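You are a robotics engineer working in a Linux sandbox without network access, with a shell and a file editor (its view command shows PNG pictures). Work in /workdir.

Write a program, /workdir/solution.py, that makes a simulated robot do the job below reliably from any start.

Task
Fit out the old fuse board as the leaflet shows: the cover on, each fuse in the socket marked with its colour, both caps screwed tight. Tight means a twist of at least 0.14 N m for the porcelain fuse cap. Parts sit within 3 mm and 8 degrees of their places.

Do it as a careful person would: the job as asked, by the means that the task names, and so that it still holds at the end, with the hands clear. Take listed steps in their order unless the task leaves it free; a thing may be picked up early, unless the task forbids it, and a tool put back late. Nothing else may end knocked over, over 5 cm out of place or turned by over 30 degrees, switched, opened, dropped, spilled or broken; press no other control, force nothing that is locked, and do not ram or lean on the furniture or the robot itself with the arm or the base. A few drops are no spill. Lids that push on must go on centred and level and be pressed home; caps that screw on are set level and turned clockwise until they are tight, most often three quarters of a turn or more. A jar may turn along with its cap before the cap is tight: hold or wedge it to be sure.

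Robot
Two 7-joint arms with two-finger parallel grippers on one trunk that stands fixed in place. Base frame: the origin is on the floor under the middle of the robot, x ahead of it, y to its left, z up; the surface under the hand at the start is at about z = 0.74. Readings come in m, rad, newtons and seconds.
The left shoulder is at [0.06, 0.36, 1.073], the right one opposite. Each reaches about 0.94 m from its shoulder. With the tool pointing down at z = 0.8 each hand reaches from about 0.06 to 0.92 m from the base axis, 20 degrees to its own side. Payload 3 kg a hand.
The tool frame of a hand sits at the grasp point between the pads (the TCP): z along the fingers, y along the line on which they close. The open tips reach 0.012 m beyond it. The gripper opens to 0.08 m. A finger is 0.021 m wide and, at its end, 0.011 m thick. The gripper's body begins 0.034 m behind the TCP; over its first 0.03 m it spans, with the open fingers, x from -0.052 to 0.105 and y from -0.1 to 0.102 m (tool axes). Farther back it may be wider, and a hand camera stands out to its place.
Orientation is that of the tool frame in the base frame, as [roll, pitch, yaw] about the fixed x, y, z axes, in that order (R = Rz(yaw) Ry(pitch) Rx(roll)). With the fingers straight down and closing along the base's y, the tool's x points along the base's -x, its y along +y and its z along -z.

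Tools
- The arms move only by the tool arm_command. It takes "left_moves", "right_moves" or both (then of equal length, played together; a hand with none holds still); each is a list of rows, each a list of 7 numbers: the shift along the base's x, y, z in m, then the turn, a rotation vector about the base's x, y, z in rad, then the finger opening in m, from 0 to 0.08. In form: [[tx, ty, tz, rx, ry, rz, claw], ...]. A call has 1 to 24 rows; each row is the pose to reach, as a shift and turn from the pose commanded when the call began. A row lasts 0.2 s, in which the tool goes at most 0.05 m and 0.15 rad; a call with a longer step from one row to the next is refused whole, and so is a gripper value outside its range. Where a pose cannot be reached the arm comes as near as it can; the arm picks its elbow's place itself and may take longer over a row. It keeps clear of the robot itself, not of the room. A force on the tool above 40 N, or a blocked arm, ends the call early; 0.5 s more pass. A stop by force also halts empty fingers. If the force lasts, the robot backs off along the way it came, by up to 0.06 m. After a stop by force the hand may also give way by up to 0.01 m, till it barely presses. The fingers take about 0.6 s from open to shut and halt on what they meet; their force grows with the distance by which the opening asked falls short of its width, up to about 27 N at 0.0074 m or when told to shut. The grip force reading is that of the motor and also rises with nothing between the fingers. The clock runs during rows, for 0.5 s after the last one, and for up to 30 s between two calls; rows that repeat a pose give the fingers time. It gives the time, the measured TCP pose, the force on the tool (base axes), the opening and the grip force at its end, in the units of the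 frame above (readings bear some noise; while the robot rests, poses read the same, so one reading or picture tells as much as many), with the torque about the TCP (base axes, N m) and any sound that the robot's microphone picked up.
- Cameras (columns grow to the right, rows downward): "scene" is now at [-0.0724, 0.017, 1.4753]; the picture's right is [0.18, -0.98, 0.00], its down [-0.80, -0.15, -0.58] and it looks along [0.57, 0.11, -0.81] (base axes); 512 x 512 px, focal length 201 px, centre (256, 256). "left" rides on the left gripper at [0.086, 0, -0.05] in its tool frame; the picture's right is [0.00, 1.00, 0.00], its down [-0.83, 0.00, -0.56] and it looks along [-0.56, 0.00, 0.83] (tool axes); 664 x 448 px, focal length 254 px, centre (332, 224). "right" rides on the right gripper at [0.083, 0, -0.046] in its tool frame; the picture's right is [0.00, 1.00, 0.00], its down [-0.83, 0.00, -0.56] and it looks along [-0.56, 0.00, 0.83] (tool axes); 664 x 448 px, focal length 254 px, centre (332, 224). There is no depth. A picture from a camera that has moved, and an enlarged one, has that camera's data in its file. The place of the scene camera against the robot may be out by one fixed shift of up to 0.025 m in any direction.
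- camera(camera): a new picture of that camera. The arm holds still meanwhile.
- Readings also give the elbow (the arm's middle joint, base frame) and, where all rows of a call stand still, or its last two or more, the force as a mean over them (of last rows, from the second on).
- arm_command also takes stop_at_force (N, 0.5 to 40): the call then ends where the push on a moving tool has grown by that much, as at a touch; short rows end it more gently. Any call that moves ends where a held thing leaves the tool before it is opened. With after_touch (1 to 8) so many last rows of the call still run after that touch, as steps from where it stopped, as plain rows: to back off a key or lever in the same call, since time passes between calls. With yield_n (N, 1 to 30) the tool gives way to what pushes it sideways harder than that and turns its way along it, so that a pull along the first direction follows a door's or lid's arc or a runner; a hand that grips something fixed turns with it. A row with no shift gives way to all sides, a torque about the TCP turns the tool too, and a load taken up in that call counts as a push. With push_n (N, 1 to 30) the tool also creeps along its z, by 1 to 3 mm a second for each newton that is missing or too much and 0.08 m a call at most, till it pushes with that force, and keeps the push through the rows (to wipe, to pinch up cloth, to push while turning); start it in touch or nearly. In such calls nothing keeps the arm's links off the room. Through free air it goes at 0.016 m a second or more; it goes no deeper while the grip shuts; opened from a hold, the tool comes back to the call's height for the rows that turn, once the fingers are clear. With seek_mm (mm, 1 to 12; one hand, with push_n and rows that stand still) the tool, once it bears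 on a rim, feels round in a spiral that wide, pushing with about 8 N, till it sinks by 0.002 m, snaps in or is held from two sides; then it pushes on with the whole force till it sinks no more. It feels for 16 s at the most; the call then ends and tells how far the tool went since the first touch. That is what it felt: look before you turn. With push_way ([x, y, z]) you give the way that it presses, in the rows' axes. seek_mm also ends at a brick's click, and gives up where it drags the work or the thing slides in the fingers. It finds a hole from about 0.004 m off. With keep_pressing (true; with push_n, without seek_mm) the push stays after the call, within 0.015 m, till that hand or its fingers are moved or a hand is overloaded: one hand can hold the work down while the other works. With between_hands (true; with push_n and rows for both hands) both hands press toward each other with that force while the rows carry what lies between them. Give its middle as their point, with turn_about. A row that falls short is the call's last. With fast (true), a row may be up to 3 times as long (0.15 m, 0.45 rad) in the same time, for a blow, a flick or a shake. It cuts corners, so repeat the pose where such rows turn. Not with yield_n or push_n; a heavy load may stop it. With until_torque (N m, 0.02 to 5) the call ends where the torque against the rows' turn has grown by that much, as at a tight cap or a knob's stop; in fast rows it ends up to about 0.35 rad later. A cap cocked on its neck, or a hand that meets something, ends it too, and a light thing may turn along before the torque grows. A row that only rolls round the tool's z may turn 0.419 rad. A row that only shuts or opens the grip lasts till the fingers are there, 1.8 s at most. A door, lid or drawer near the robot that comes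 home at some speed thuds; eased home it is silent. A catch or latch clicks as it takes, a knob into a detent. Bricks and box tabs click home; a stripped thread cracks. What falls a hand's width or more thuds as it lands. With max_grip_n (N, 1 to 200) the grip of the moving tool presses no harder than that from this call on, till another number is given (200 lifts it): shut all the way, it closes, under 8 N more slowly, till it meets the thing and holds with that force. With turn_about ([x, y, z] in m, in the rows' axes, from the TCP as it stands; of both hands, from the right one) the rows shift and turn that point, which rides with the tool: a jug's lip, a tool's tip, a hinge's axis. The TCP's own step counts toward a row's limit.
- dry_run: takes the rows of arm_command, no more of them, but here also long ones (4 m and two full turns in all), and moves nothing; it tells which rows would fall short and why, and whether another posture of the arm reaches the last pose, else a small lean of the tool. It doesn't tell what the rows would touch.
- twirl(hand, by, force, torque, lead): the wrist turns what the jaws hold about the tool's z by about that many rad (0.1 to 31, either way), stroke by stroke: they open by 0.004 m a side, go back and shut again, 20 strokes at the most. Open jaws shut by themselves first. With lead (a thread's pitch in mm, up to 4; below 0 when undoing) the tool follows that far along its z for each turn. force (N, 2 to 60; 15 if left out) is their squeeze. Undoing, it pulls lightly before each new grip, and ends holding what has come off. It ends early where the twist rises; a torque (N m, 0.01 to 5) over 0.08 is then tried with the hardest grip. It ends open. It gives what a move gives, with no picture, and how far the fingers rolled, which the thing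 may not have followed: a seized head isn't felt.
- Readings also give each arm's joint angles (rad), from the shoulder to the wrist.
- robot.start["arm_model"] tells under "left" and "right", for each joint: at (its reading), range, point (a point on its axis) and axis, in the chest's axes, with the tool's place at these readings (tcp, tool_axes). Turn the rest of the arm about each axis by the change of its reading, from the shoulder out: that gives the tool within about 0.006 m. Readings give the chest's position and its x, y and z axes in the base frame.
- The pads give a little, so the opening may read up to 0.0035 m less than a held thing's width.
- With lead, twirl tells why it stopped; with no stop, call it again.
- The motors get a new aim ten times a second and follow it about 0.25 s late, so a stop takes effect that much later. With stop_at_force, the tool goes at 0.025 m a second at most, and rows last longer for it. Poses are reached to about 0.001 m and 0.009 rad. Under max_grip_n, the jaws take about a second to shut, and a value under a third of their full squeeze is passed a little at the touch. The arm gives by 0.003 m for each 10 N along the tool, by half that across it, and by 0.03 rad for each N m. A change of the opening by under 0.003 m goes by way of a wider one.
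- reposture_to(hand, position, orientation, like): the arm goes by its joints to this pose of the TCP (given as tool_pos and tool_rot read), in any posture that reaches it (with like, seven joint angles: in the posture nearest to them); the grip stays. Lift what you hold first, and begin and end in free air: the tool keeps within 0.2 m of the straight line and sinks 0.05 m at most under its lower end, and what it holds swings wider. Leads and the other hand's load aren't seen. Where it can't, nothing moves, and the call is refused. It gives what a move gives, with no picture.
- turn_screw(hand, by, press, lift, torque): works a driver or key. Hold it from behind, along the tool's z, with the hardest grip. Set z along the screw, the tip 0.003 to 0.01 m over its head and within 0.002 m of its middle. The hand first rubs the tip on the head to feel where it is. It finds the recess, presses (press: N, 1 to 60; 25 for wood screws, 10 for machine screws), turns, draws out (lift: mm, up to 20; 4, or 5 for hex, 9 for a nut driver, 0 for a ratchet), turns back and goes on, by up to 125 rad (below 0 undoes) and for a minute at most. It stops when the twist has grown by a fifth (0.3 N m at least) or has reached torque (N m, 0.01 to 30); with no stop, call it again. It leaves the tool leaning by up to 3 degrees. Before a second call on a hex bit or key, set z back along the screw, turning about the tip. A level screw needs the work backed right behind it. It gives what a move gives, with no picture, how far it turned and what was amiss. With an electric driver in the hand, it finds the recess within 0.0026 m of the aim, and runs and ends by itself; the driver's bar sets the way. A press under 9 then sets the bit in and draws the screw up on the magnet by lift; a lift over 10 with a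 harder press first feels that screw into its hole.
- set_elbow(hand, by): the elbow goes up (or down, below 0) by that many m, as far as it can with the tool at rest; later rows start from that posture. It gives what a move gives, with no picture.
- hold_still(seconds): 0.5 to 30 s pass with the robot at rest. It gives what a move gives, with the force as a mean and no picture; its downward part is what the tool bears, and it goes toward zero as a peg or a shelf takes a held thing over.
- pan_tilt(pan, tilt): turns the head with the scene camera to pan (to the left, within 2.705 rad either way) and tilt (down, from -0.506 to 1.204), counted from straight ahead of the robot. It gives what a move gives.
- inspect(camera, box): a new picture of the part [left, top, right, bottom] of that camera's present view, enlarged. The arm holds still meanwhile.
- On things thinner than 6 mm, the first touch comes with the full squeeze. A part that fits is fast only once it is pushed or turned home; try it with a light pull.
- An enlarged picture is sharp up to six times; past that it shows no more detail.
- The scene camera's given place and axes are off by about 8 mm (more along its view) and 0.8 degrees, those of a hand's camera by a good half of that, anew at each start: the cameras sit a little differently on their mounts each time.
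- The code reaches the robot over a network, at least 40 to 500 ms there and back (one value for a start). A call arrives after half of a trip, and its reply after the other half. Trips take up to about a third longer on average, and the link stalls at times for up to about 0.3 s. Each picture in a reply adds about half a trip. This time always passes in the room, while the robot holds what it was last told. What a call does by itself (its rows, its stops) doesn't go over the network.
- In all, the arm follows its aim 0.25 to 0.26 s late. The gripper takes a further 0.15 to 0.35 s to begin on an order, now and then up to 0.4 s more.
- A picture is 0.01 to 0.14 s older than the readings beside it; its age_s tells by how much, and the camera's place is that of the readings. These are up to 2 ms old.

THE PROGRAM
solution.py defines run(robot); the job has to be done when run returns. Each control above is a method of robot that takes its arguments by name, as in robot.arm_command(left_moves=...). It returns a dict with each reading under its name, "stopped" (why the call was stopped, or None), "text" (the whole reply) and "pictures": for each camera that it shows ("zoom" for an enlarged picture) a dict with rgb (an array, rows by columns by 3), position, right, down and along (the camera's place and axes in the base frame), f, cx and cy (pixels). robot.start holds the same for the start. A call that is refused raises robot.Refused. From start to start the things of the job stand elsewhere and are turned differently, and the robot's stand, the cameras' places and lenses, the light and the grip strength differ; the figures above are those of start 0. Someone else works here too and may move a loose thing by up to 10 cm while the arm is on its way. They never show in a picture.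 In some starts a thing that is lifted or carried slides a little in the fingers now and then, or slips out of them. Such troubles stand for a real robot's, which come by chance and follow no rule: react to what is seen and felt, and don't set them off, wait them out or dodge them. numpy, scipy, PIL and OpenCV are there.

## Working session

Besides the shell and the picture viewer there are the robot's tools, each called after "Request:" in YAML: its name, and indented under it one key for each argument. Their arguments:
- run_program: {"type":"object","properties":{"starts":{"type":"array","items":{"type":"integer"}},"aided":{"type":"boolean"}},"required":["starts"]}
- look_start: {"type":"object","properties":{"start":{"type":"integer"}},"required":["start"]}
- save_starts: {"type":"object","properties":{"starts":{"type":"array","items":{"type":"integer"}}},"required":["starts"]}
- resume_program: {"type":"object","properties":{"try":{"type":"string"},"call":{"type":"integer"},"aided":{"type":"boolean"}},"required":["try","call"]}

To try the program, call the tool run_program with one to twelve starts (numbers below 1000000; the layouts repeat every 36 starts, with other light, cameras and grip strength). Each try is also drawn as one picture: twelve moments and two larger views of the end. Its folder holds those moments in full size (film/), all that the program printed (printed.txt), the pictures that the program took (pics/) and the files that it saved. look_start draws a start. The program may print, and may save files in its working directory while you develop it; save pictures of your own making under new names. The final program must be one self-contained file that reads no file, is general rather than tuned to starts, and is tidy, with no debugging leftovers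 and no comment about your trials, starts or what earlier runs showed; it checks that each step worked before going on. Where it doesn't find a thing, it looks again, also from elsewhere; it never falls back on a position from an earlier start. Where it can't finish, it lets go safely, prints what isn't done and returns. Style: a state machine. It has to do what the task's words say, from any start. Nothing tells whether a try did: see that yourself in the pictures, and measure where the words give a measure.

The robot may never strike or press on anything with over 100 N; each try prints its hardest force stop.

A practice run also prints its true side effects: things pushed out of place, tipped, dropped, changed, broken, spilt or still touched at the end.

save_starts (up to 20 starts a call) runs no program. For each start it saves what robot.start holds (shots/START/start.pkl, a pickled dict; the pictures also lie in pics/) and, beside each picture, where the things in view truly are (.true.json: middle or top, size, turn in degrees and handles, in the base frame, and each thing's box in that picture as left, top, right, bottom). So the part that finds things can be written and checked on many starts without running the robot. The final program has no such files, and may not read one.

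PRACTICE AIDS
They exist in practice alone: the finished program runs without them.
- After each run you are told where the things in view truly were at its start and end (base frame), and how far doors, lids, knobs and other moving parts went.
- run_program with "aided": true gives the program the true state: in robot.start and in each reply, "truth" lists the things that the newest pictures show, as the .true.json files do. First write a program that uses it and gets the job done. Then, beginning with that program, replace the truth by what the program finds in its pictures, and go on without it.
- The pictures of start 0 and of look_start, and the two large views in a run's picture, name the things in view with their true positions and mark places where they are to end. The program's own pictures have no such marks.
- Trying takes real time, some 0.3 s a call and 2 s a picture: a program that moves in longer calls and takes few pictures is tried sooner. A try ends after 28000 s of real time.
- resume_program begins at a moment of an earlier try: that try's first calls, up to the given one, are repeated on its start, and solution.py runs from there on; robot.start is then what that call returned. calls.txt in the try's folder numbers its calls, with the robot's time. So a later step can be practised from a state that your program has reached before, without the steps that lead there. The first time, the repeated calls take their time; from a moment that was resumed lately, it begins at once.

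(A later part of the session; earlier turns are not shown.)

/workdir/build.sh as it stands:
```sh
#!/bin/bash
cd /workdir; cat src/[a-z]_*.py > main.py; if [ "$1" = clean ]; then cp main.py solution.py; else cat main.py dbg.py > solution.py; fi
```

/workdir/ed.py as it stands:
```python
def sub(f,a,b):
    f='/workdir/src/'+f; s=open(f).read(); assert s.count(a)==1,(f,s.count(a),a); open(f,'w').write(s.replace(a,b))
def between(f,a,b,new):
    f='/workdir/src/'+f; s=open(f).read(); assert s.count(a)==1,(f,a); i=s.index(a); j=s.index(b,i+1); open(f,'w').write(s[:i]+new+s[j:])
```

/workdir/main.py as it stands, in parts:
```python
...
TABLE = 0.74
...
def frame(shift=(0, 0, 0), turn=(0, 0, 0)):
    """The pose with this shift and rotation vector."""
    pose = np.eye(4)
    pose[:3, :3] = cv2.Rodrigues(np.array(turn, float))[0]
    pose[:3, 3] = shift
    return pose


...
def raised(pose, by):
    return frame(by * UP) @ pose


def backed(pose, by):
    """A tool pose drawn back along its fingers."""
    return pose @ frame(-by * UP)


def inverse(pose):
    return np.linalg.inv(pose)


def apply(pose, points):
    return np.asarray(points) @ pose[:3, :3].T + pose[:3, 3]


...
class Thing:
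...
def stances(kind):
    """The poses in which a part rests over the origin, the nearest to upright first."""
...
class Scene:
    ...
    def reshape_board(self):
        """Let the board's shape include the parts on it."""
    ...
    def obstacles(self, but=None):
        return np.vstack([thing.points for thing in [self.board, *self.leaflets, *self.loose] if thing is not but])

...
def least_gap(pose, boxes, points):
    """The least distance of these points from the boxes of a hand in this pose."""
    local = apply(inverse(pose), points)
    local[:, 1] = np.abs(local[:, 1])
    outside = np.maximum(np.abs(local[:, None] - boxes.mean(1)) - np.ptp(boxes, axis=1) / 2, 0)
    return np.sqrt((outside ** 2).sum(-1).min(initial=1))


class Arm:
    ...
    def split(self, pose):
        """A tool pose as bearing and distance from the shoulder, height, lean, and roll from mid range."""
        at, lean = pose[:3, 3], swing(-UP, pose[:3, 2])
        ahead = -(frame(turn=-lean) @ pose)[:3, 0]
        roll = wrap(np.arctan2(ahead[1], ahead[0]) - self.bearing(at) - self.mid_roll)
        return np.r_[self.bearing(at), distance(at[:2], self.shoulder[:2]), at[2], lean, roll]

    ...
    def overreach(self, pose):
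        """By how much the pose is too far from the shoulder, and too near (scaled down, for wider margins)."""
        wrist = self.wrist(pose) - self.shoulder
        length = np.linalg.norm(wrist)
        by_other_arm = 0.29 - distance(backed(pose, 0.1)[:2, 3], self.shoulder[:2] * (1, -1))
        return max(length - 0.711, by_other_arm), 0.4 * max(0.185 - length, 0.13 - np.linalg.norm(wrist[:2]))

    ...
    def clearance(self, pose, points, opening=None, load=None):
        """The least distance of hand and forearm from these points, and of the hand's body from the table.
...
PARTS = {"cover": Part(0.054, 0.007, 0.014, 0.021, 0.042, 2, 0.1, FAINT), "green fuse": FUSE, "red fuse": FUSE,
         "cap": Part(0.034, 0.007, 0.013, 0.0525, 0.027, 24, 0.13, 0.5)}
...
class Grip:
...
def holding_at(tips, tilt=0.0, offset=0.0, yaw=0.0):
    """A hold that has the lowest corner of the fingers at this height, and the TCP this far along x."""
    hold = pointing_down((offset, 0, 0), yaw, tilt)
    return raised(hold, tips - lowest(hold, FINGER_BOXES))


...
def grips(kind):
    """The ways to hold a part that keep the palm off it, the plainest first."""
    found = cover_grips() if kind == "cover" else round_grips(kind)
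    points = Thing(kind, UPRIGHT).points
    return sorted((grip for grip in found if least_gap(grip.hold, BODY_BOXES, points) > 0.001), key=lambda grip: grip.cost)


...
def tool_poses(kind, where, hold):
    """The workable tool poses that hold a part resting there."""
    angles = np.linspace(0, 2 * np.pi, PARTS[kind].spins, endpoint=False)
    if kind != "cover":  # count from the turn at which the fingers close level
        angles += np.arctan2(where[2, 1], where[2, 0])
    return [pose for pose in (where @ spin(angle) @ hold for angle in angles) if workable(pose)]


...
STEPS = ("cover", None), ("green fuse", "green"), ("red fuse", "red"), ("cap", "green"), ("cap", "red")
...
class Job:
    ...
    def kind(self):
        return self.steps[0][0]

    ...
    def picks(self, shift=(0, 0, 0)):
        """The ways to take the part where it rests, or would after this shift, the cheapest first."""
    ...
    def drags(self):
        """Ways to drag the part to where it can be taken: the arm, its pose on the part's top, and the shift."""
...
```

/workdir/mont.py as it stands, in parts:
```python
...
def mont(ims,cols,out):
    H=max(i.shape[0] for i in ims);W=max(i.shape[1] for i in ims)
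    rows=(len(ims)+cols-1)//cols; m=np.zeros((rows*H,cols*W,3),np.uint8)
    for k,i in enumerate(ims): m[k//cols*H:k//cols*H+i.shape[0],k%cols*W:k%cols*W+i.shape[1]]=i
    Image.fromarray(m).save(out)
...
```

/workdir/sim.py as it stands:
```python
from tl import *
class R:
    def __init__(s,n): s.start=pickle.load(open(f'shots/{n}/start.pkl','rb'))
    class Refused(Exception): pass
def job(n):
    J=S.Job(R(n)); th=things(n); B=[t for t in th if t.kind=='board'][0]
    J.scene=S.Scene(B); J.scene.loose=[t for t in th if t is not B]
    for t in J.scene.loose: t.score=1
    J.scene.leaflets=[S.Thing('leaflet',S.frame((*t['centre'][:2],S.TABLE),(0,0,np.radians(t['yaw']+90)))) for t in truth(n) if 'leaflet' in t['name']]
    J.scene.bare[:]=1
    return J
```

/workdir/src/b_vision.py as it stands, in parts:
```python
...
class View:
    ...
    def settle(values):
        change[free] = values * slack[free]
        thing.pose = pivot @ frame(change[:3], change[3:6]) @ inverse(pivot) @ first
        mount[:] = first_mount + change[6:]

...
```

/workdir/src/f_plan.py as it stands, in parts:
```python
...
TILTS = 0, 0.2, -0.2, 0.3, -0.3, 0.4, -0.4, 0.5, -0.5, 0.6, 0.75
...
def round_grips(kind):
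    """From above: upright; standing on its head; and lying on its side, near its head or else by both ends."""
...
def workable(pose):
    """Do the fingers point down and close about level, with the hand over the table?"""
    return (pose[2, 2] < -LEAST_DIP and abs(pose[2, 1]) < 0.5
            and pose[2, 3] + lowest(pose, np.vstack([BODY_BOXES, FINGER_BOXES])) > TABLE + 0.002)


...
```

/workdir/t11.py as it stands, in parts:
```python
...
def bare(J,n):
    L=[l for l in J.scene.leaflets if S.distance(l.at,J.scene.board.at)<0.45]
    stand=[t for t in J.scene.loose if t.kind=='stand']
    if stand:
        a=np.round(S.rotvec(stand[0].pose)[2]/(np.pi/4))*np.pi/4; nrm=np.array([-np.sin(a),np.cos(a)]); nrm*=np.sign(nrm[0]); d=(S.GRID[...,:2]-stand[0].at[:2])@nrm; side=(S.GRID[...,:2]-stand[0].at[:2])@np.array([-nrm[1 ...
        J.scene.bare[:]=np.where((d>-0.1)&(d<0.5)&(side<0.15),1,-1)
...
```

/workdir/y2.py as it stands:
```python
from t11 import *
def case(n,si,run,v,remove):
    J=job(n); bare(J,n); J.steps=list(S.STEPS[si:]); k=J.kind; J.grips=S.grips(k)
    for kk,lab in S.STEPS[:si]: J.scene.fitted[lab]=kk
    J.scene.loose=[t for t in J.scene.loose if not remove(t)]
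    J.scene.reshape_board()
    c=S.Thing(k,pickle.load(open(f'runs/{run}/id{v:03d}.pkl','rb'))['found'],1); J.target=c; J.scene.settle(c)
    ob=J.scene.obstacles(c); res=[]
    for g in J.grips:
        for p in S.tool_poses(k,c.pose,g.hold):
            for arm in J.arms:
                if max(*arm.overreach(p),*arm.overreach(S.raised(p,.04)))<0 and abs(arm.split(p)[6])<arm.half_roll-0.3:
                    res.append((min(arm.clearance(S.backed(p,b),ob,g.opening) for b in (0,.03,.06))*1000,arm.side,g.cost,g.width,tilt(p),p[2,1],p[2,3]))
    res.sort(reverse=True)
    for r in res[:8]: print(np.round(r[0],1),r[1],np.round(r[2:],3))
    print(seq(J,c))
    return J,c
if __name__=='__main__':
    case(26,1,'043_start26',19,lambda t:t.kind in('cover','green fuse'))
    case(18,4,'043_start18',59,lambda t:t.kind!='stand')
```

```bash
cd /workdir && cat > y7.py <<'E'
from t11 import *
from itertools import product
cases=pickle.load(open('cramp1.pkl','rb'))+pickle.load(open('cramp2.pkl','rb'))
def load(case):
    n,si,pose,loose=case
    J=job(n); bare(J,n); J.steps=list(S.STEPS[si:]); k=J.kind; J.grips=S.grips(k)
    for kk,lab in S.STEPS[:si]: J.scene.fitted[lab]=kk
    J.scene.reshape_board(); J.scene.loose=[S.Thing(a,b,1) for a,b in loose]
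    J.target=S.Thing(k,pose,1); J.scene.settle(J.target); return J
def bestgap(J,grips,spare=0.014):
    ob=J.scene.obstacles(J.target); best=-1; pts=S.Thing(J.kind,S.UPRIGHT).points
    for g in grips:
        if S.least_gap(g.hold,S.BODY_BOXES,pts)<0.001: continue
        for p in S.tool_poses(J.kind,J.target.pose,g.hold):
            for arm in J.arms:
                if max(*arm.overreach(p),*arm.overreach(S.raised(p,.04)))<0 and abs(arm.split(p)[6])<arm.half_roll-0.3:
                    gap=arm.clearance(p,ob,g.width+spare)
                    if gap>best: best=max(best,min([gap]+[arm.clearance(S.backed(p,b),ob,g.width+spare) for b in (.03,.06)]))
                    if best>0.003: return best
    return best
def extra(kind,alongs,yaws,tilts=(0,0.3,-0.3,0.6,-0.6)):
    part=S.PARTS[kind]; lying=S.stances(kind)[1]; out=[]
    for (z,w),dy,tilt,yaw in product(alongs,yaws,tilts,(0,np.pi)):
        out.append(S.Grip(S.inverse(lying)@S.frame((lying[0,3]+z,0,0))@S.holding_at(0.0065,tilt,0,yaw+dy),w+abs(dy)*0.02,3,False))
    return out
if __name__=='__main__':
  for i,case in list(enumerate(cases))[int(sys.argv[1])::2]:
    J=load(case); k=J.kind; cap=k=='cap'; w=S.PARTS[k].width
    r=[bestgap(J,J.grips,0.008),
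       bestgap(J,extra(k,[(0.003,0.0266)] if cap else [(0.014,w)],[0])),
       bestgap(J,extra(k,[(0.031,w)] if cap else [(0.047,w)],[0])),
       bestgap(J,extra(k,[(0.021,w)] if cap else [(0.02,w),(0.038,w)],[0.4,-0.4]))]
    print(i,k,'slab' if case[2][2,3]>0.765 else 'table','narrow %.0f foot %.0f head %.0f yaw %.0f'%tuple(np.maximum(r,0)*1000),flush=True)
E
export OMP_NUM_THREADS=1 OPENBLAS_NUM_THREADS=1; time (python3 y7.py 0 > a.out & python3 y7.py 1 > b.out; wait); sort -n a.out b.out | awk '{n++; a=$(NF-6)>=3;b=$(NF-4)>=3;c=$(NF-2)>=3;d=$NF>=3; A+=a;B+=b;C+=c;D+=d; BC+=(b||c); ABC+=(a||b||c); E+=(a||b||c||d); if(!(a||b||c||d)) print} END{print n,"narrow",A,"foot",B,"head",C,"yaw",D,"foot|head",BC,"+narrow",ABC,"any",E}'
```

```text
1 green fuse slab narrow 0 foot 0 head 0 yaw 0
2 red fuse table narrow 0 foot 0 head 0 yaw 0
4 green fuse slab narrow 0 foot 2 head 0 yaw 1
6 red fuse table narrow 0 foot 0 head 0 yaw 0
8 red fuse table narrow 0 foot 0 head 0 yaw 0
9 red fuse table narrow 0 foot 0 head 0 yaw 2
10 cap table narrow 0 foot 1 head 0 yaw 0
11 cap slab narrow 0 foot 0 head 0 yaw 0
12 green fuse slab narrow 1 foot 0 head 2 yaw 0
14 green fuse slab narrow 0 foot 0 head 0 yaw 1
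15 green fuse table narrow 0 foot 0 head 0 yaw 0
18 red fuse table narrow 0 foot 0 head 0 yaw 0
19 green fuse slab narrow 0 foot 0 head 0 yaw 0
25 green fuse slab narrow 2 foot 0 head 0 yaw 0
26 cap slab narrow 0 foot 0 head 0 yaw 0
28 green fuse slab narrow 1 foot 0 head 0 yaw 0
30 red fuse table narrow 0 foot 0 head 0 yaw 0
31 cap table narrow 0 foot 0 head 0 yaw 0
32 red fuse table narrow 1 foot 0 head 0 yaw 0
33 green fuse table narrow 0 foot 0 head 0 yaw 0
34 green fuse table narrow 0 foot 0 head 0 yaw 0
39 green fuse table narrow 0 foot 0 head 0 yaw 0
41 green fuse table narrow 0 foot 0 head 0 yaw 0
42 green fuse table narrow 0 foot 0 head 0 yaw 0
43 green fuse table narrow 0 foot 0 head 0 yaw 0
44 cap table narrow 0 foot 0 head 0 yaw 0
46 cap table narrow 1 foot 0 head 0 yaw 0
47 green fuse table narrow 0 foot 0 head 0 yaw 0
49 cap table narrow 0 foot 0 head 0 yaw 0
50 cap table narrow 0 foot 0 head 0 yaw 0
52 green fuse table narrow 0 foot 0 head 0 yaw 0
53 green fuse table narrow 0 foot 0 head 0 yaw 0
54 cap table narrow 0 foot 0 head 0 yaw 0
55 red fuse table narrow 0 foot 0 head 0 yaw 1
60 green fuse table narrow 0 foot 0 head 0 yaw 0
63 green fuse slab narrow 1 foot 0 head 0 yaw 0
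64 red fuse slab narrow 0 foot 0 head 0 yaw 0
65 cap table narrow 0 foot 0 head 0 yaw 0
67 green fuse slab narrow 1 foot 0 head 0 yaw 0
75 cap table narrow 0 foot 0 head 0 yaw 0
76 narrow 6 foot 23 head 7 yaw 30 foot|head 30 +narrow 31 any 36
real	0m59.281s
user	1m49.042s
sys	0m0.500s
```

```bash
cd /workdir && cat > y8.py <<'E'
from y7 import *
ids=[int(a) for a in sys.argv[1:]]; ims=[]
for i in ids:
    J=load(cases[i]); c=J.target.middle; im=np.full((260,260,3),230,np.uint8)
    px=lambda P:np.int32((np.c_[-(P[:,1]-c[1]),-(P[:,0]-c[0])])*1000+130)
    for t in [J.scene.board,*J.scene.leaflets,*J.scene.loose]:
        for m,P in sorted(t.shape,key=lambda e:e[1][:,2].max()):
            W=S.apply(t.pose,P); h=(W[:,2].max()-0.74)/0.09
            col=(255,0,0) if t is J.target else (int(200-170*min(h,1)),)*2+(200,)
            cv2.fillConvexPoly(im,cv2.convexHull(px(W)),col)
    cv2.putText(im,f'{i} {J.kind[:3]} {c[0]:.2f} {c[1]:.2f} z{c[2]:.3f}',(2,14),0,0.45,(0,0,0),1); ims.append(im)
mont(ims,7,'o.png')
E
python3 y8.py 1 2 4 6 8 9 10 11 12 14 15 18 19 25 26 28 30 31 32 33 34 39 41 42 43 44 46 47 49 50 52 53 54 55 60
```

```text
(no output)
```

View /workdir/o.png

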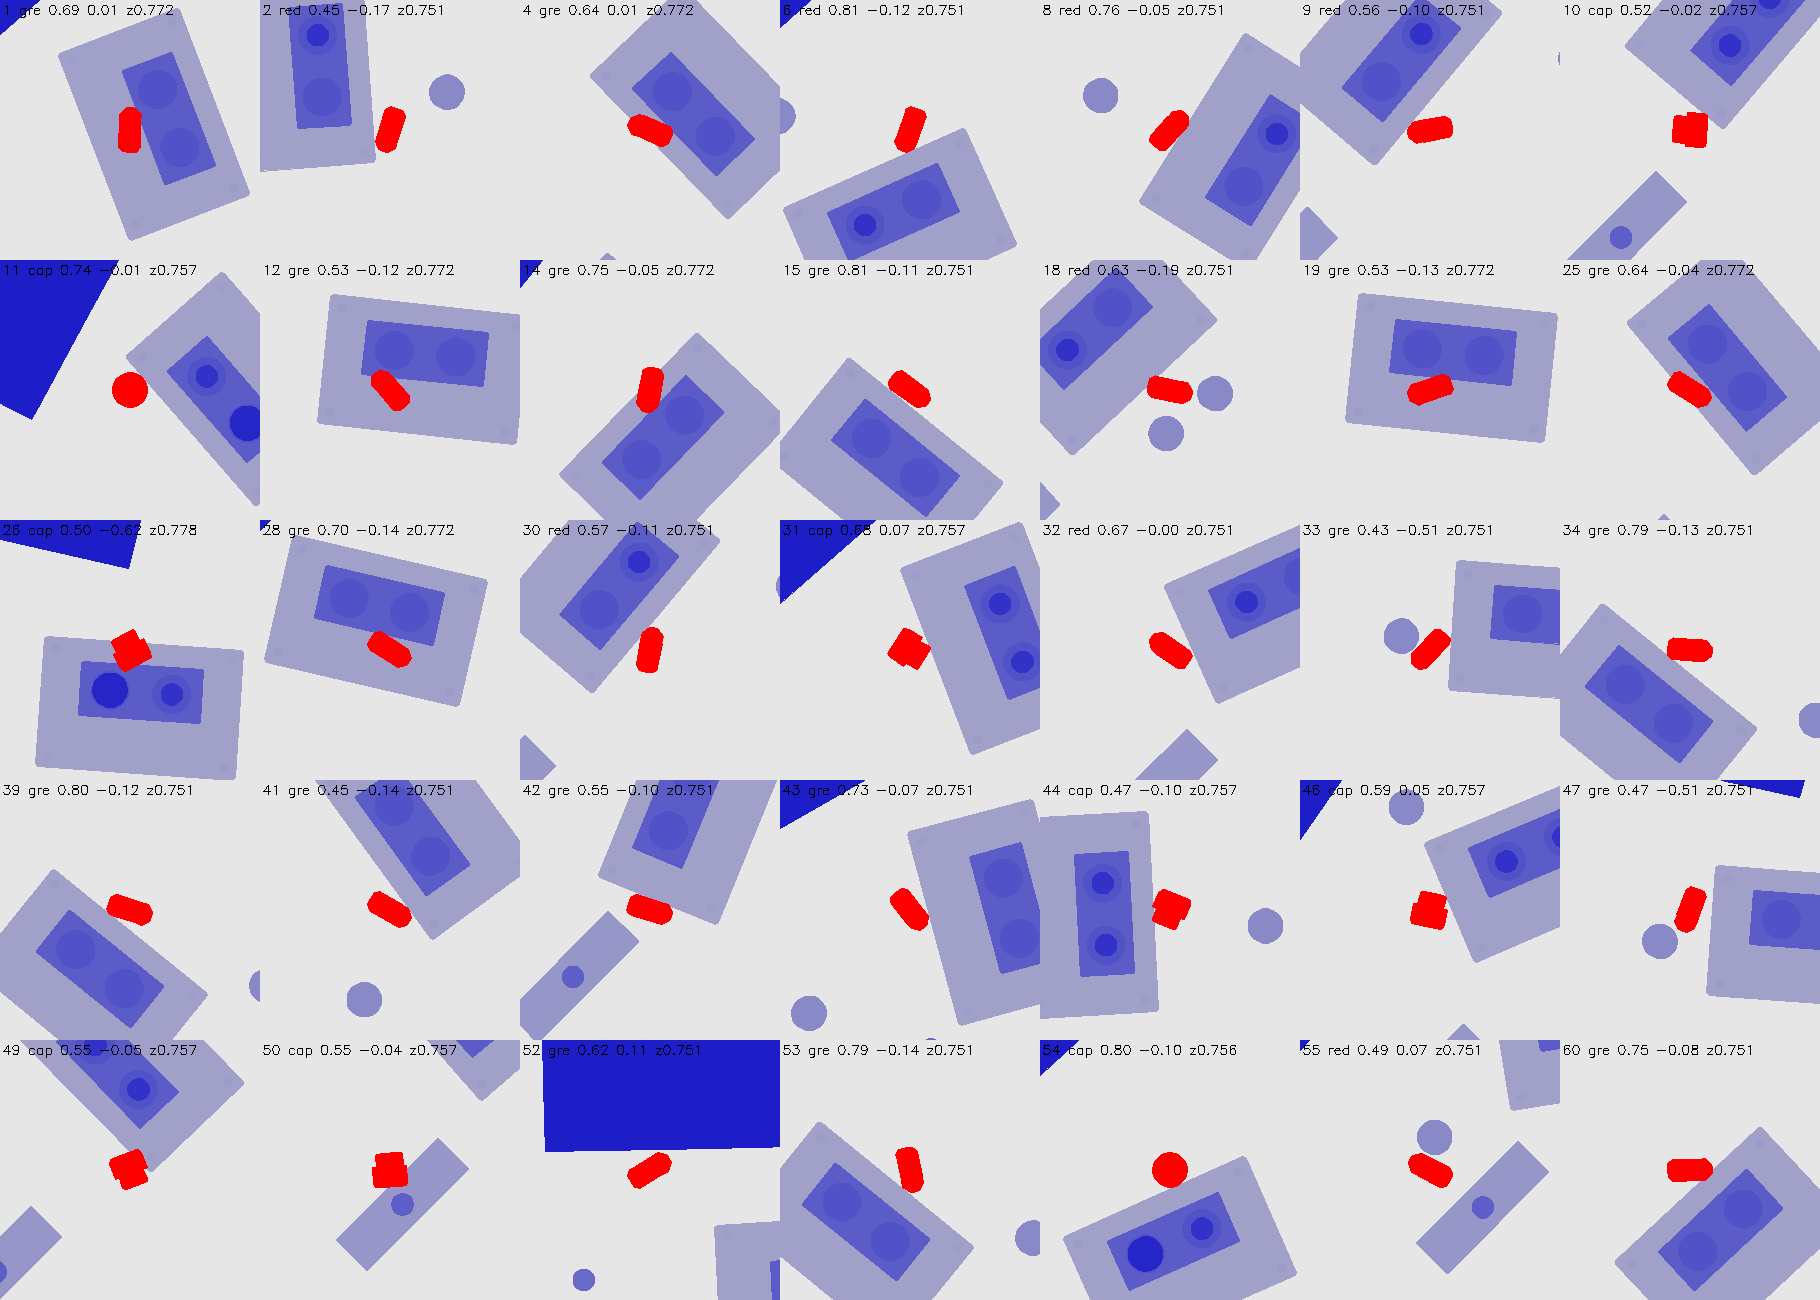

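```bash
cd /workdir && cat > e30.py <<'E'
from ed import *
between('f_plan.py','def round_grips(kind):','def grips(kind):','''def round_grips(kind):
    """From above: upright; standing on its head; and lying on its side, across it or else by both ends."""
    _, lying, _, on_head = stances(kind)
    part, length, found = PARTS[kind], on_head[2, 3], []
    for tilt, higher in product(TILTS, (0, 1)):  # higher up, it may be taken out of a corner
        tips = part.tips_home + 0.002 if higher else part.tips
        found += [Grip(holding_at(tips, tilt), part.width, higher + 1.5 * abs(tilt)),
                  Grip(inverse(on_head) @ holding_at(tips - 0.003, tilt), part.width, higher + 2, False)]
        for yaw in (0, np.pi):
            hold = inverse(lying) @ holding_at(0.004 + 0.0025 * higher, tilt, lying[0, 3] + part.tips + 0.014, yaw)
            fits = workable(raised(hold, TABLE + part.seat))
            found.append(Grip(hold, part.width, higher + 2 + abs(tilt) / 2, fits))
    for yaw, along, tilt in product((0, np.pi), (0.014, length - 0.003), (0, 0.3, -0.3, 0.6, -0.6)):
        hold = inverse(lying) @ holding_at(0.0065, tilt, lying[0, 3] + along, yaw)
        found.append(Grip(hold, part.width, 4 + abs(tilt) / 2, False))
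    for yaw, aside, tips in product((-np.pi / 2, np.pi / 2), (0, -0.005, 0.005), (0.004, 0.007)):
        hold = inverse(lying) @ frame((0, aside, 0)) @ holding_at(tips, yaw=yaw)
        found.append(Grip(hold, length, 2.5 + 100 * (abs(aside) + tips), False))
    return found


''')
E
python3 e30.py; ./build.sh; export OMP_NUM_THREADS=1 OPENBLAS_NUM_THREADS=1; python3 y2.py; cat > y9.py <<'E'
from y7 import *
for i,case in list(enumerate(cases))[int(sys.argv[1])::2]:
    J=load(case); t0=time.time()
    if J.picks(): r='pick'
    else:
        d=next(J.drags(),None); r='drag' if d else 'NONE'
    print(i,J.kind,r,'%.0fs'%(time.time()-t0),flush=True)
E
time (python3 y9.py 0 > a.out & python3 y9.py 1 > b.out; wait); sort -n a.out b.out | awk '{c[$(NF-1)]++; if($(NF-1)=="NONE") printf "%s(%s) ",$1,$NF} END{for(k in c) print k,c[k]}'
```

```text
1.2 left [4.15 0.02 0.31 0.   0.76]
1.1 left [3.1  0.02 0.21 0.   0.76]
0.0 right [ 4.3   0.02  0.59 -0.    0.76]
0.0 right [ 4.3   0.02  0.59 -0.    0.76]
0.0 right [ 4.15  0.02  0.29 -0.    0.76]
0.0 right [ 4.15  0.02  0.29 -0.    0.76]
0.0 right [ 4.15  0.02 -0.31 -0.    0.76]
0.0 right [ 4.15  0.02 -0.31 -0.    0.76]
(99, ['NONE'])
0.0 right [4.3  0.03 0.23 0.22 0.77]
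0.0 right [ 4.3   0.03  0.23 -0.22  0.77]
0.0 right [4.3  0.03 0.06 0.   0.77]
0.0 right [4.3  0.03 0.06 0.   0.76]
0.0 right [ 4.3   0.03 -0.23 -0.22  0.77]
0.0 right [ 4.15  0.03  0.34 -0.22  0.77]
0.0 right [ 4.15  0.03 -0.24  0.    0.77]
0.0 right [ 4.15  0.03 -0.24  0.    0.76]
(99, ['NONE'])
18(2s) 19(8s) 24(5s) 26(4s) 27(8s) 28(5s) 42(3s) 47(2s) 49(2s) 53(2s) 65(2s) NONE 11
drag 41
pick 24
real	4m8.401s
user	7m6.848s
sys	0m0.643s
```

```bash
cd /workdir; ls; wc -l src/*.py; cat build.sh; cat inj.sh; awk 'length>120 {print FILENAME": "FNR": "length}' src/*.py
```

```text
a.out
b.out
bak
body.py
build.sh
cases.pkl
cases2.pkl
cramp1.pkl
cramp2.pkl
crop.py
dbg.py
devlib.py
e1.py
e10.py
e11.py
e12.py
e13.py
e14.py
e15.py
e16.py
e17.py
e18.py
e19.py
e2.py
e20.py
e21.py
e22.py
e23.py
e24.py
e25.py
e26.py
e27.py
e28.py
e29.py
e3.py
e30.py
e4.py
e5.py
e6.py
e7.py
e8.py
e9.py
ed.py
geo1.py
geo2.py
geo3.py
inj.py
inj.sh
lay.py
lg.sh
log.txt
m17r.npy
main.py
mont.py
o.png
o2.png
old_main.py
ov.py
pics
plot6.py
runs
shapefit.py
shots
sim.py
slides.py
solution.py
src
st.sh
start0
stat0.py
stat1.py
t1.py
t10.py
t11.out
t11.py
t12.py
t13.py
t14.py
t15.py
t16.py
t17.py
t18.py
t18b.out
t19.py
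t2.py
t3.py
t4.py
t5.py
t6.py
t7.py
t8.py
t9.py
tl.py
tr.py
u1.out
u1.py
u2.py
u3.py
u4.py
u5.py
u6.py
u7.py
v1.py
v2.py
v3.py
w1.py
w2.py
w3.py
w4.py
w5.py
w6.py
w7.py
x1.py
x2.py
y1.py
y2.py
y3.py
y4.py
y4_0.pkl
y4_1.pkl
y5.py
y6.py
y7.py
y8.py
y9.py
  184 src/a_shapes.py
  228 src/b_vision.py
  125 src/c_detect.py
  118 src/d_scene.py
  248 src/e_arm.py
  131 src/f_plan.py
  599 src/g_job.py
 1633 total
#!/bin/bash
cd /workdir; cat src/[a-z]_*.py > main.py; if [ "$1" = clean ]; then cp main.py solution.py; else cat main.py dbg.py > solution.py; fi
#!/bin/bash
cd /workdir; ./build.sh; cat inj.py >> solution.py; echo "$1" >> solution.py
src/b_vision.py: 188: 121
src/c_detect.py: 77: 121
src/f_plan.py: 97: 123
src/g_job.py: 461: 127
```

```bash
cd /workdir; cat src/a_shapes.py src/b_vision.py
```

```text
"""Fit out the fuse board: the cover, the green fuse, the red fuse, then both caps.

Things are found with the hand cameras, by laying their known outlines on the pictures' edges. Each part is
looked at before it is gripped, measured in the fingers before it is put in, and looked at again in its place.
The job itself is the state machine Job at the end of this file.
"""
from contextlib import suppress
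from dataclasses import dataclass, replace
from functools import cached_property
from itertools import chain, product

import cv2
import numpy as np
from scipy.spatial import cKDTree
from scipy.spatial.transform import Rotation

MM = 0.001
TABLE = 0.74
UP = np.array([0.0, 0.0, 1.0])
UPRIGHT = np.eye(4)


class Setback(Exception):
    """A step did not work out."""


# ---------------------------------------------------------------- poses (4 x 4 matrices)

def frame(shift=(0, 0, 0), turn=(0, 0, 0)):
    """The pose with this shift and rotation vector."""
    pose = np.eye(4)
    pose[:3, :3] = cv2.Rodrigues(np.array(turn, float))[0]
    pose[:3, 3] = shift
    return pose


def spin(angle):
    return frame(turn=angle * UP)


def raised(pose, by):
    return frame(by * UP) @ pose


def backed(pose, by):
    """A tool pose drawn back along its fingers."""
    return pose @ frame(-by * UP)


def inverse(pose):
    return np.linalg.inv(pose)


def apply(pose, points):
    return np.asarray(points) @ pose[:3, :3].T + pose[:3, 3]


def rotvec(pose):
    return Rotation.from_matrix(pose[:3, :3]).as_rotvec()


def unit(vectors):
    return vectors / (np.linalg.norm(vectors, axis=-1, keepdims=True) + 1e-12)


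def distance(one, other):
    return float(np.linalg.norm(one - other))


def wrap(angle):
    return (angle + np.pi) % (2 * np.pi) - np.pi


def swing(start, end):
    """The rotation vector that turns one direction into another by the shortest way."""
    normal = np.cross(start, end)
    return unit(normal) * np.arctan2(np.linalg.norm(normal), start @ end)


def pointing_down(at, yaw, tilt=0.0):
    """A tool pose. At yaw 0 the camera looks along +x; a positive tilt lifts the camera's side of the hand."""
    return frame(at, yaw * UP) @ frame(turn=(0, np.pi + tilt, 0))


# ---------------------------------------------------------------- shapes (mm, foot at z = 0)

def drum(material, *profile, at=(0, 0)):
    """A convex round piece, given by (radius, height) pairs."""
    angles = np.linspace(0, 2 * np.pi, 48, endpoint=False)
    circle = np.column_stack([np.cos(angles), np.sin(angles), 0 * angles])
    return material, np.vstack([circle * radius + (*at, z) for radius, z in profile]) * MM


def block(material, length, width, low, high, at=(0, 0), bevel=0):
    """A box with bevelled edges; points are spread over its top so that it can serve as an obstacle."""
    points = []
    for axis in range(3):
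        half = np.array([length, width, high - low]) / 2 - bevel * (np.arange(3) != axis)
        points += product(*((-h, h) for h in half))
    points += product(*(np.linspace(-h, h, int(h / 4) + 2) for h in half[:2]), [half[2]])
    return material, (np.array(points) + (*at, (low + high) / 2)) * MM


def fuse_shape(colour):
    return [drum("porcelain", (4.5, 6), (10.7, 12.4), (10.7, 19.6)),
            drum(colour, (10.75, 19.6), (10.75, 44.2)),
            drum("porcelain", (10.7, 44.2), (10.7, 45.7), (7, 50)),
            drum(colour, (4.6, 50.1))]


SOCKET_X, SOCKET_Y, LABEL_Y, SLAB_TOP, RIM_TOP = (-31, 31), 16, -38, 21, 62.2


def board_shape(labels=("green", "red"), covered=False):
    pieces = [block("slate", 200, 130, 1, SLAB_TOP, bevel=2.4)]
    pieces += [drum("brass", (4.1, 21), (2.5, 22.8), at=at) for at in product((-88, 88), (-53, 53))]
    if covered:
        pieces.append(block("brown", 122, 54, SLAB_TOP, 57, at=(0, SOCKET_Y), bevel=1.2))
    for x, colour in zip(SOCKET_X, labels):
        at = x, SOCKET_Y
        if not covered:
            pieces.append(drum("porcelain", (22, SLAB_TOP), (22, 41.4), (19, 50.3), at=at))
        pieces += [drum("porcelain", (19, 57 if covered else 50.3), (19, 61.2), (18, RIM_TOP), at=at),
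                   drum("hollow", (14.5, 62), at=at), block(colour, 42, 28, 20.9, 21.1, at=(x, LABEL_Y))]
    return pieces


SHAPES = {
    "board": board_shape(),
    "cover": [block("brown", 122, 54, 0, 36, bevel=1.2)] + [drum("hole", (20, 36.1), at=(x, 0)) for x in SOCKET_X],
    "green fuse": fuse_shape("green"),
    "red fuse": fuse_shape("red"),
    "cap": [drum("brass", (12.2, 0), (13.3, 2), (13.3, 12.2)), drum("porcelain", (17.1, 13), (17.2, 28.5), (15.1, 33)),
            drum("hole", (11, -0.1))],
    "stand": [block("wood", 144, 44, 0, 26, bevel=1), drum("blue", (10.7, 26), (10.7, 50.2)),
              drum("porcelain", (10.7, 50.2), (10.7, 51.7), (7, 56)), drum("blue", (4.6, 56.1))],
    "leaflet": [("porcelain", np.array([(96.5 * x, 212 * y, 265 * (1 - abs(x)))
                                        for x, y in product(np.linspace(-1, 1, 41), np.linspace(-1, 1, 31))]) * MM)],
}


@dataclass(eq=False)
class Thing:
    kind: str
    pose: np.ndarray
    score: float = 0.0
    shape: list = None
    support: float = 0.0  # how many more of its edge points were found than missed

    def __post_init__(self):
        self.shape = self.shape or SHAPES[self.kind]

    @property
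    def at(self):
        return self.pose[:3, 3]

    @property
    def points(self):
        return apply(self.pose, np.vstack([points for _, points in self.shape]))

    @property
    def middle(self):
        points = apply(inverse(self.pose), self.points)
        return apply(self.pose, (points.min(0) + points.max(0)) / 2)

    @property
    def radius(self):
        return np.linalg.norm((self.points - self.middle)[:, :2], axis=1).max()


# A round part can be upright, lie on its side, be about to topple onto it, or stand on its head;
# the cover can be upright, stand on an end, lie on a side, or lie on its top.
ROUND_TURNS = (0, 0, 0), (0, np.pi / 2, 0), (0, np.pi / 2 + 0.3, 0), (0, np.pi, 0)
COVER_TURNS = (0, 0, 0), (0, -np.pi / 2, 0), (np.pi / 2, 0, 0), (0, np.pi, 0)


def stances(kind):
    """The poses in which a part rests over the origin, the nearest to upright first."""
    found = []
    for turn in COVER_TURNS if kind == "cover" else ROUND_TURNS:
        points = Thing(kind, frame(turn=turn)).points
        shift = (points.min(0) + points.max(0)) * (-0.5, -0.5, 0) - points.min(0) * UP
        found.append(frame(shift, turn) if any(turn) else UPRIGHT)
    return found


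# ---------------------------------------------------------------- seeing

# Range of (lightness, greenness, warmth) of each material, against the table's own.
MATERIALS = {
    "table": ((-1.0, 0.6), (-0.04, 0.05), (-0.08, 0.1)),
    "porcelain": ((-0.3, 1.2), (-0.14, -0.045), (-0.08, 0.14)),
    "slate": ((-1.6, -0.15), (-0.16, -0.055), (-0.22, 0.02)),
    "brown": ((-1.6, -0.15), (-0.28, -0.11), (0.06, 0.5)),
    "red": ((-1.0, 0.5), (-0.8, -0.22), (0.12, 0.8)),
    "green": ((-1.0, 0.4), (0.06, 0.6), (-0.3, 0.06)),
    "blue": ((-1.2, 0.3), (-0.3, -0.05), (-0.8, -0.2)),
    "brass": ((-1.0, 0.7), (-0.08, 0.2), (0.15, 0.7)),
    "wood": ((-0.5, 0.7), (-0.11, 0.03), (0.17, 0.5)),
    "hole": ((-2.6, -0.6), (-0.14, 0.08), (-0.15, 0.2)),
    "hollow": ((-2.0, 0.2), (-0.14, 0.1), (-0.15, 0.4)),
}
COLOUR_STEP = np.array([0.3, 0.04, 0.08])
TYPICAL = {name: np.mean(ranges, axis=1) / COLOUR_STEP for name, ranges in MATERIALS.items()}
OPPONENT = np.array([[0.33, 0.33, 0.33], [-3.0, 6.0, -3.0], [1.5, 0.0, -1.5]])
MASKED = 255
GLARE = 150  # from this brightness on, edges are washed out
# What the hand hides of its own camera's picture: (inner y, outer y, z) of pad and finger, and the palm's edge.
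FINGER_SECTIONS = ((0, 0.013, 0.014), (0, 0.013, -0.011)), ((0.002, 0.015, -0.008), (0.004, 0.036, -0.07))
PALM_EDGE = 0.7


def colour_features(rgb):
    red, green, blue = np.moveaxis(np.log(np.maximum(rgb, 0) + 8), -1, 0)
    return np.stack([(red + green + blue) / 3, green - (red + blue) / 2, (red - blue) / 2], -1)


def sample(image, pixels):
    """The image's values at (rows x columns x 2) pixel positions."""
    return cv2.remap(image, np.float32(pixels), None, cv2.INTER_LINEAR)


def look_up(numbers, pixels):
    """The same for an image of piece numbers."""
    return cv2.remap(numbers, np.float32(pixels), None, cv2.INTER_NEAREST, borderValue=MASKED)


class View:
    """A hand camera's picture. mount, the correction of the camera's place, is shared by all its views."""

    def __init__(self, picture, tool, opening, mount):
        self.rgb = picture["rgb"].astype(np.float32)
        self.focal = picture["f"]
        self.centre = np.array([picture["cx"], picture["cy"]]) - 0.5
        axes = Rotation.from_matrix(np.column_stack([picture[k] for k in ("right", "down", "along")]))
        self.given = frame(picture["position"], axes.as_rotvec())
        self.tool, self.mount = tool, mount
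        self.maps = {}
        self.masked = np.zeros(self.rgb.shape[:2], np.uint8)
        self.masked[max(0, int(self.centre[1] + PALM_EDGE * self.focal)):] = 1
        for side, section in product((-1, 1), FINGER_SECTIONS):
            self.hide(apply(tool, [(x, side * (opening / 2 + y), z) for inner, outer, z in section
                                   for x, y in product((-0.012, 0.012), (inner, outer))]))

    @property
    def pose(self):
        return self.given @ frame(self.mount[:3], self.mount[3:])

    def project(self, points):
        pose = self.pose
        local = (points - pose[:3, 3]) @ pose[:3, :3]
        return self.centre + self.focal * local[..., :2] / np.maximum(local[..., 2:], 0.005)

    def hide(self, points):
        """Leave out of all searches what the picture shows between these points."""
        cv2.fillConvexPoly(self.masked, cv2.convexHull(np.int32(self.project(points))), 1)

    def shows(self, points):
        """For each point: is it in the picture, and not hidden?"""
        return sample(1 - np.float32(self.masked), self.project(points))

    def covers(self, thing, point):
        """Does the thing's outline enclose this point in the picture?"""
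        outline = cv2.convexHull(np.float32(self.project(thing.points)))
        return cv2.pointPolygonTest(outline, self.project(point).tolist(), False) > 0

    @cached_property
    def colours(self):
        """Colour features of each pixel against those of the table round it."""
        features = colour_features(cv2.GaussianBlur(self.rgb, (0, 0), 0.8))
        coarse = features[::4, ::4]
        table = (np.abs(coarse[..., 1] - 0.12) < 0.05) & (coarse[..., 0] > np.median(coarse[..., 0]) - 0.7)
        usual = np.median(coarse[table], axis=0) if table.any() else np.float32([4.8, 0.11, 0.04])
        weight = np.float32(table & (np.abs(coarse[..., 2] - usual[2]) < 0.12))
        local = cv2.GaussianBlur((coarse - usual) * weight[..., None], (0, 0), 9)
        local /= cv2.GaussianBlur(weight, (0, 0), 9)[..., None] + 0.03
        return features - usual - cv2.resize(local, features.shape[1::-1])

    def map(self, material):
        """How well each pixel fits a material, from 0 to 1."""
        if material not in self.maps:
            low, high = np.float32(MATERIALS[material]).T
            miss = (np.clip(self.colours, low, high) - self.colours) / np.float32(COLOUR_STEP)
            self.maps[material] = np.exp(-8 * (miss ** 2).sum(-1))
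        return self.maps[material] * (1 - self.masked)

    def explained(self, known):
        """How well each pixel fits what should be there: the table, and the known things on it."""
        outlines = list(chain(*map(self.outlines, known)))
        numbers = self.draw(outlines)
        materials = ["table"] + [entry[0] for entry in outlines]
        return sum(self.map(name) * (numbers == number) for number, name in enumerate(materials))

    def outlines(self, thing):
        """The thing's pieces from back to front: material, and the outline in its own axes and in pixels."""
        eye = apply(inverse(thing.pose), self.pose[:3, 3])
        found = []
        for material, points in thing.shape:
            level = points[0, 2]
            if level == points[-1, 2] and (eye[2] - level) * level < 0:  # a flat piece on the far face
                continue
            pixels = self.project(apply(thing.pose, points))
            hull = cv2.convexHull(np.float32(pixels), returnPoints=False)[:, 0]
            order = abs(eye[2] - (points[0, 2] + points[-1, 2]) / 2), np.linalg.norm(eye - points[0])
            found.append((order, material, points[hull], pixels[hull]))
        return [entry[1:] for entry in sorted(found, key=lambda entry: entry[0], reverse=True)]

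    def draw(self, outlines):
        """An image of piece numbers; 0 is the background."""
        numbers = np.zeros(self.rgb.shape[:2], np.uint8)
        for number, (_, _, pixels) in enumerate(outlines, 1):
            cv2.fillConvexPoly(numbers, np.int32(np.clip(pixels, -3e4, 3e4) * 16), number, shift=4)
        numbers[self.masked > 0] = MASKED
        return numbers

    def edges(self, thing, reach, behind=None):
        """Search the picture across the thing's outlines, up to reach pixels to each side.

        Gives points of the thing, their normals in the picture, the pixels where their edges are, and how
        clear each edge is."""
        backdrop = self.outlines(behind) if behind else []
        outlines = backdrop + self.outlines(thing)
        numbers = self.draw(outlines)
        materials = np.array(["table"] + [entry[0] for entry in outlines])
        typical = np.array([TYPICAL[name] for name in materials])
        points, normals, owners = [], [], []
        for number, (_, corners, pixels) in enumerate(outlines[len(backdrop):], len(backdrop) + 1):
            sides = np.roll(pixels, -1, axis=0) - pixels
            ends = np.r_[0, np.cumsum(np.linalg.norm(sides, axis=1))]
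            marks = np.linspace(0, ends[-1], int(np.clip(ends[-1] / 4, 12, 90)), endpoint=False)
            side = np.minimum(np.searchsorted(ends, marks, "right"), len(sides)) - 1
            points.append(np.column_stack([np.interp(marks, ends, np.r_[c, c[0]]) for c in corners.T]))
            normals.append(unit(sides[side]) @ [[0, -1], [1, 0]])
            owners.append(np.full(len(marks), number))
        points, normals, owners = map(np.concatenate, (points, normals, owners))
        places = apply(thing.pose, points)
        pixels = self.project(places)
        beside = look_up(numbers, pixels[:, None] + normals[:, None] * np.c_[[-1.5, 2.0, -reach - 3, reach + 3]])
        keep = (beside[:, 0] == owners) & (beside[:, 1] < owners) & (beside[:, 2:] != MASKED).all(1)
        contrast = typical[owners] - typical[beside[:, 1] * keep]
        keep &= np.linalg.norm(contrast, axis=1) > 1
        if behind:  # the board's raised pieces may hide what is lower than they are
            blinds = self.draw([entry for entry in backdrop if entry[1][:, 2].max() > 0.03])
            keep &= (places[:, 2] > TABLE + (RIM_TOP + 1) * MM) | (look_up(blinds, pixels[None])[0] == 0)
        points, normals, pixels, contrast = points[keep], normals[keep], pixels[keep], unit(contrast[keep])
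        if not keep.any():
            return points, normals, pixels, np.zeros(0)

        steps = np.arange(-reach - 3, reach + 4)
        line = pixels[:, None] + normals[:, None] * steps[:, None]
        aside = normals[:, None, ::-1] * (1, -1)
        profile = sum(sample(self.rgb, line + k * aside) for k in (-1, 0, 1)) / 3
        features = colour_features(profile) / COLOUR_STEP
        drop = features[:, 1:-5] + features[:, 2:-4] - features[:, 4:-2] - features[:, 5:-1]
        response = np.einsum("nkc,nc->nk", drop, contrast) / 2
        holes = materials[owners[keep]] == "hole"  # what shows through a hole may be lighter or darker
        response[holes] = np.abs(drop[holes, :, 0]) / 2
        response *= np.maximum(1, profile.mean((1, 2)) / GLARE)[:, None] ** 2
        best = np.argmax(response * (1 - 0.4 * (steps[3:-3] / reach) ** 2), axis=1)
        rows = np.arange(len(best))
        window = profile[rows[:, None], best[:, None] + np.arange(7)] @ OPPONENT.T
        inner, outer = window[:, :2].mean(1), window[:, -2:].mean(1)
        share = np.einsum("nkc,nc->nk", window[:, 1:-1] - outer[:, None], inner - outer)
        share /= ((inner - outer) ** 2).sum(1, keepdims=True) + 1e-6
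        offset = steps[3:-3][best] + np.clip(share.sum(1) - 2.5, -1.5, 1.5)
        return points, normals, pixels + normals * offset[:, None], np.clip(response[rows, best] - 0.4, 0, 1)


def fit(thing, views, slack, start_within, axes=UPRIGHT, behind=None, mount_slack=np.zeros(6)):
    """Move a thing until its outlines lie on the pictures' edges, and score the match.

    slack is how far it may stray along and about the axes (0: not at all); behind is the board, if the thing may be seen
    against it. With mount_slack the camera's mount is fitted as well."""
    slack = np.r_[slack, mount_slack]
    free = slack > 0
    mount, first_mount, first = views[0].mount, views[0].mount.copy(), thing.pose
    pivot = frame(thing.middle, rotvec(axes))
    change = np.zeros(12)

    def settle(values):
        change[free] = values * slack[free]
        thing.pose = pivot @ frame(change[:3], change[3:6]) @ inverse(pivot) @ first
        mount[:] = first_mount + change[6:]

    def misses():
        return np.concatenate([((view.project(apply(thing.pose, points)) - seen) * normals).sum(1)
                               for view, (points, normals, seen, _) in zip(views, found)])

    values = np.zeros(free.sum())
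    scales = np.array([view.focal / distance(view.pose[:3, 3], pivot[:3, 3]) for view in views])
    for within in np.maximum(start_within * np.array([1, 0.6, 0.3, 0.15, 0]), 0.0006):
        reaches = np.int32(np.clip(within * scales, 2, 30))
        found = [view.edges(thing, reach, behind) for view, reach in zip(views, reaches)]
        clear = np.concatenate([entry[3] for entry in found])
        if clear.sum() < 8:
            thing.score = thing.support = 0.0
            return thing
        spread = np.concatenate([np.full(len(entry[3]), 0.3 * reach) for entry, reach in zip(found, reaches)])
        miss = misses()
        slopes = []
        for nudge in np.eye(len(values)) * 0.01:
            settle(values + nudge)
            slopes.append((misses() - miss) / 0.01)
        slopes, step = np.array(slopes), np.zeros(len(values))
        for _ in range(6):
            weight = 0.2 * clear / (spread ** 2 + (miss + step @ slopes) ** 2)
            step = -np.linalg.solve(slopes * weight @ slopes.T + np.eye(len(values)), slopes @ (weight * miss) + values)
        values += step
        settle(values)
    hits = clear * (np.abs(misses()) < np.maximum(1.3, 2.5 * spread - 1))
    thing.score, thing.support = float(hits.mean()), float((2 * hits - 1).sum())
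    return thing
```

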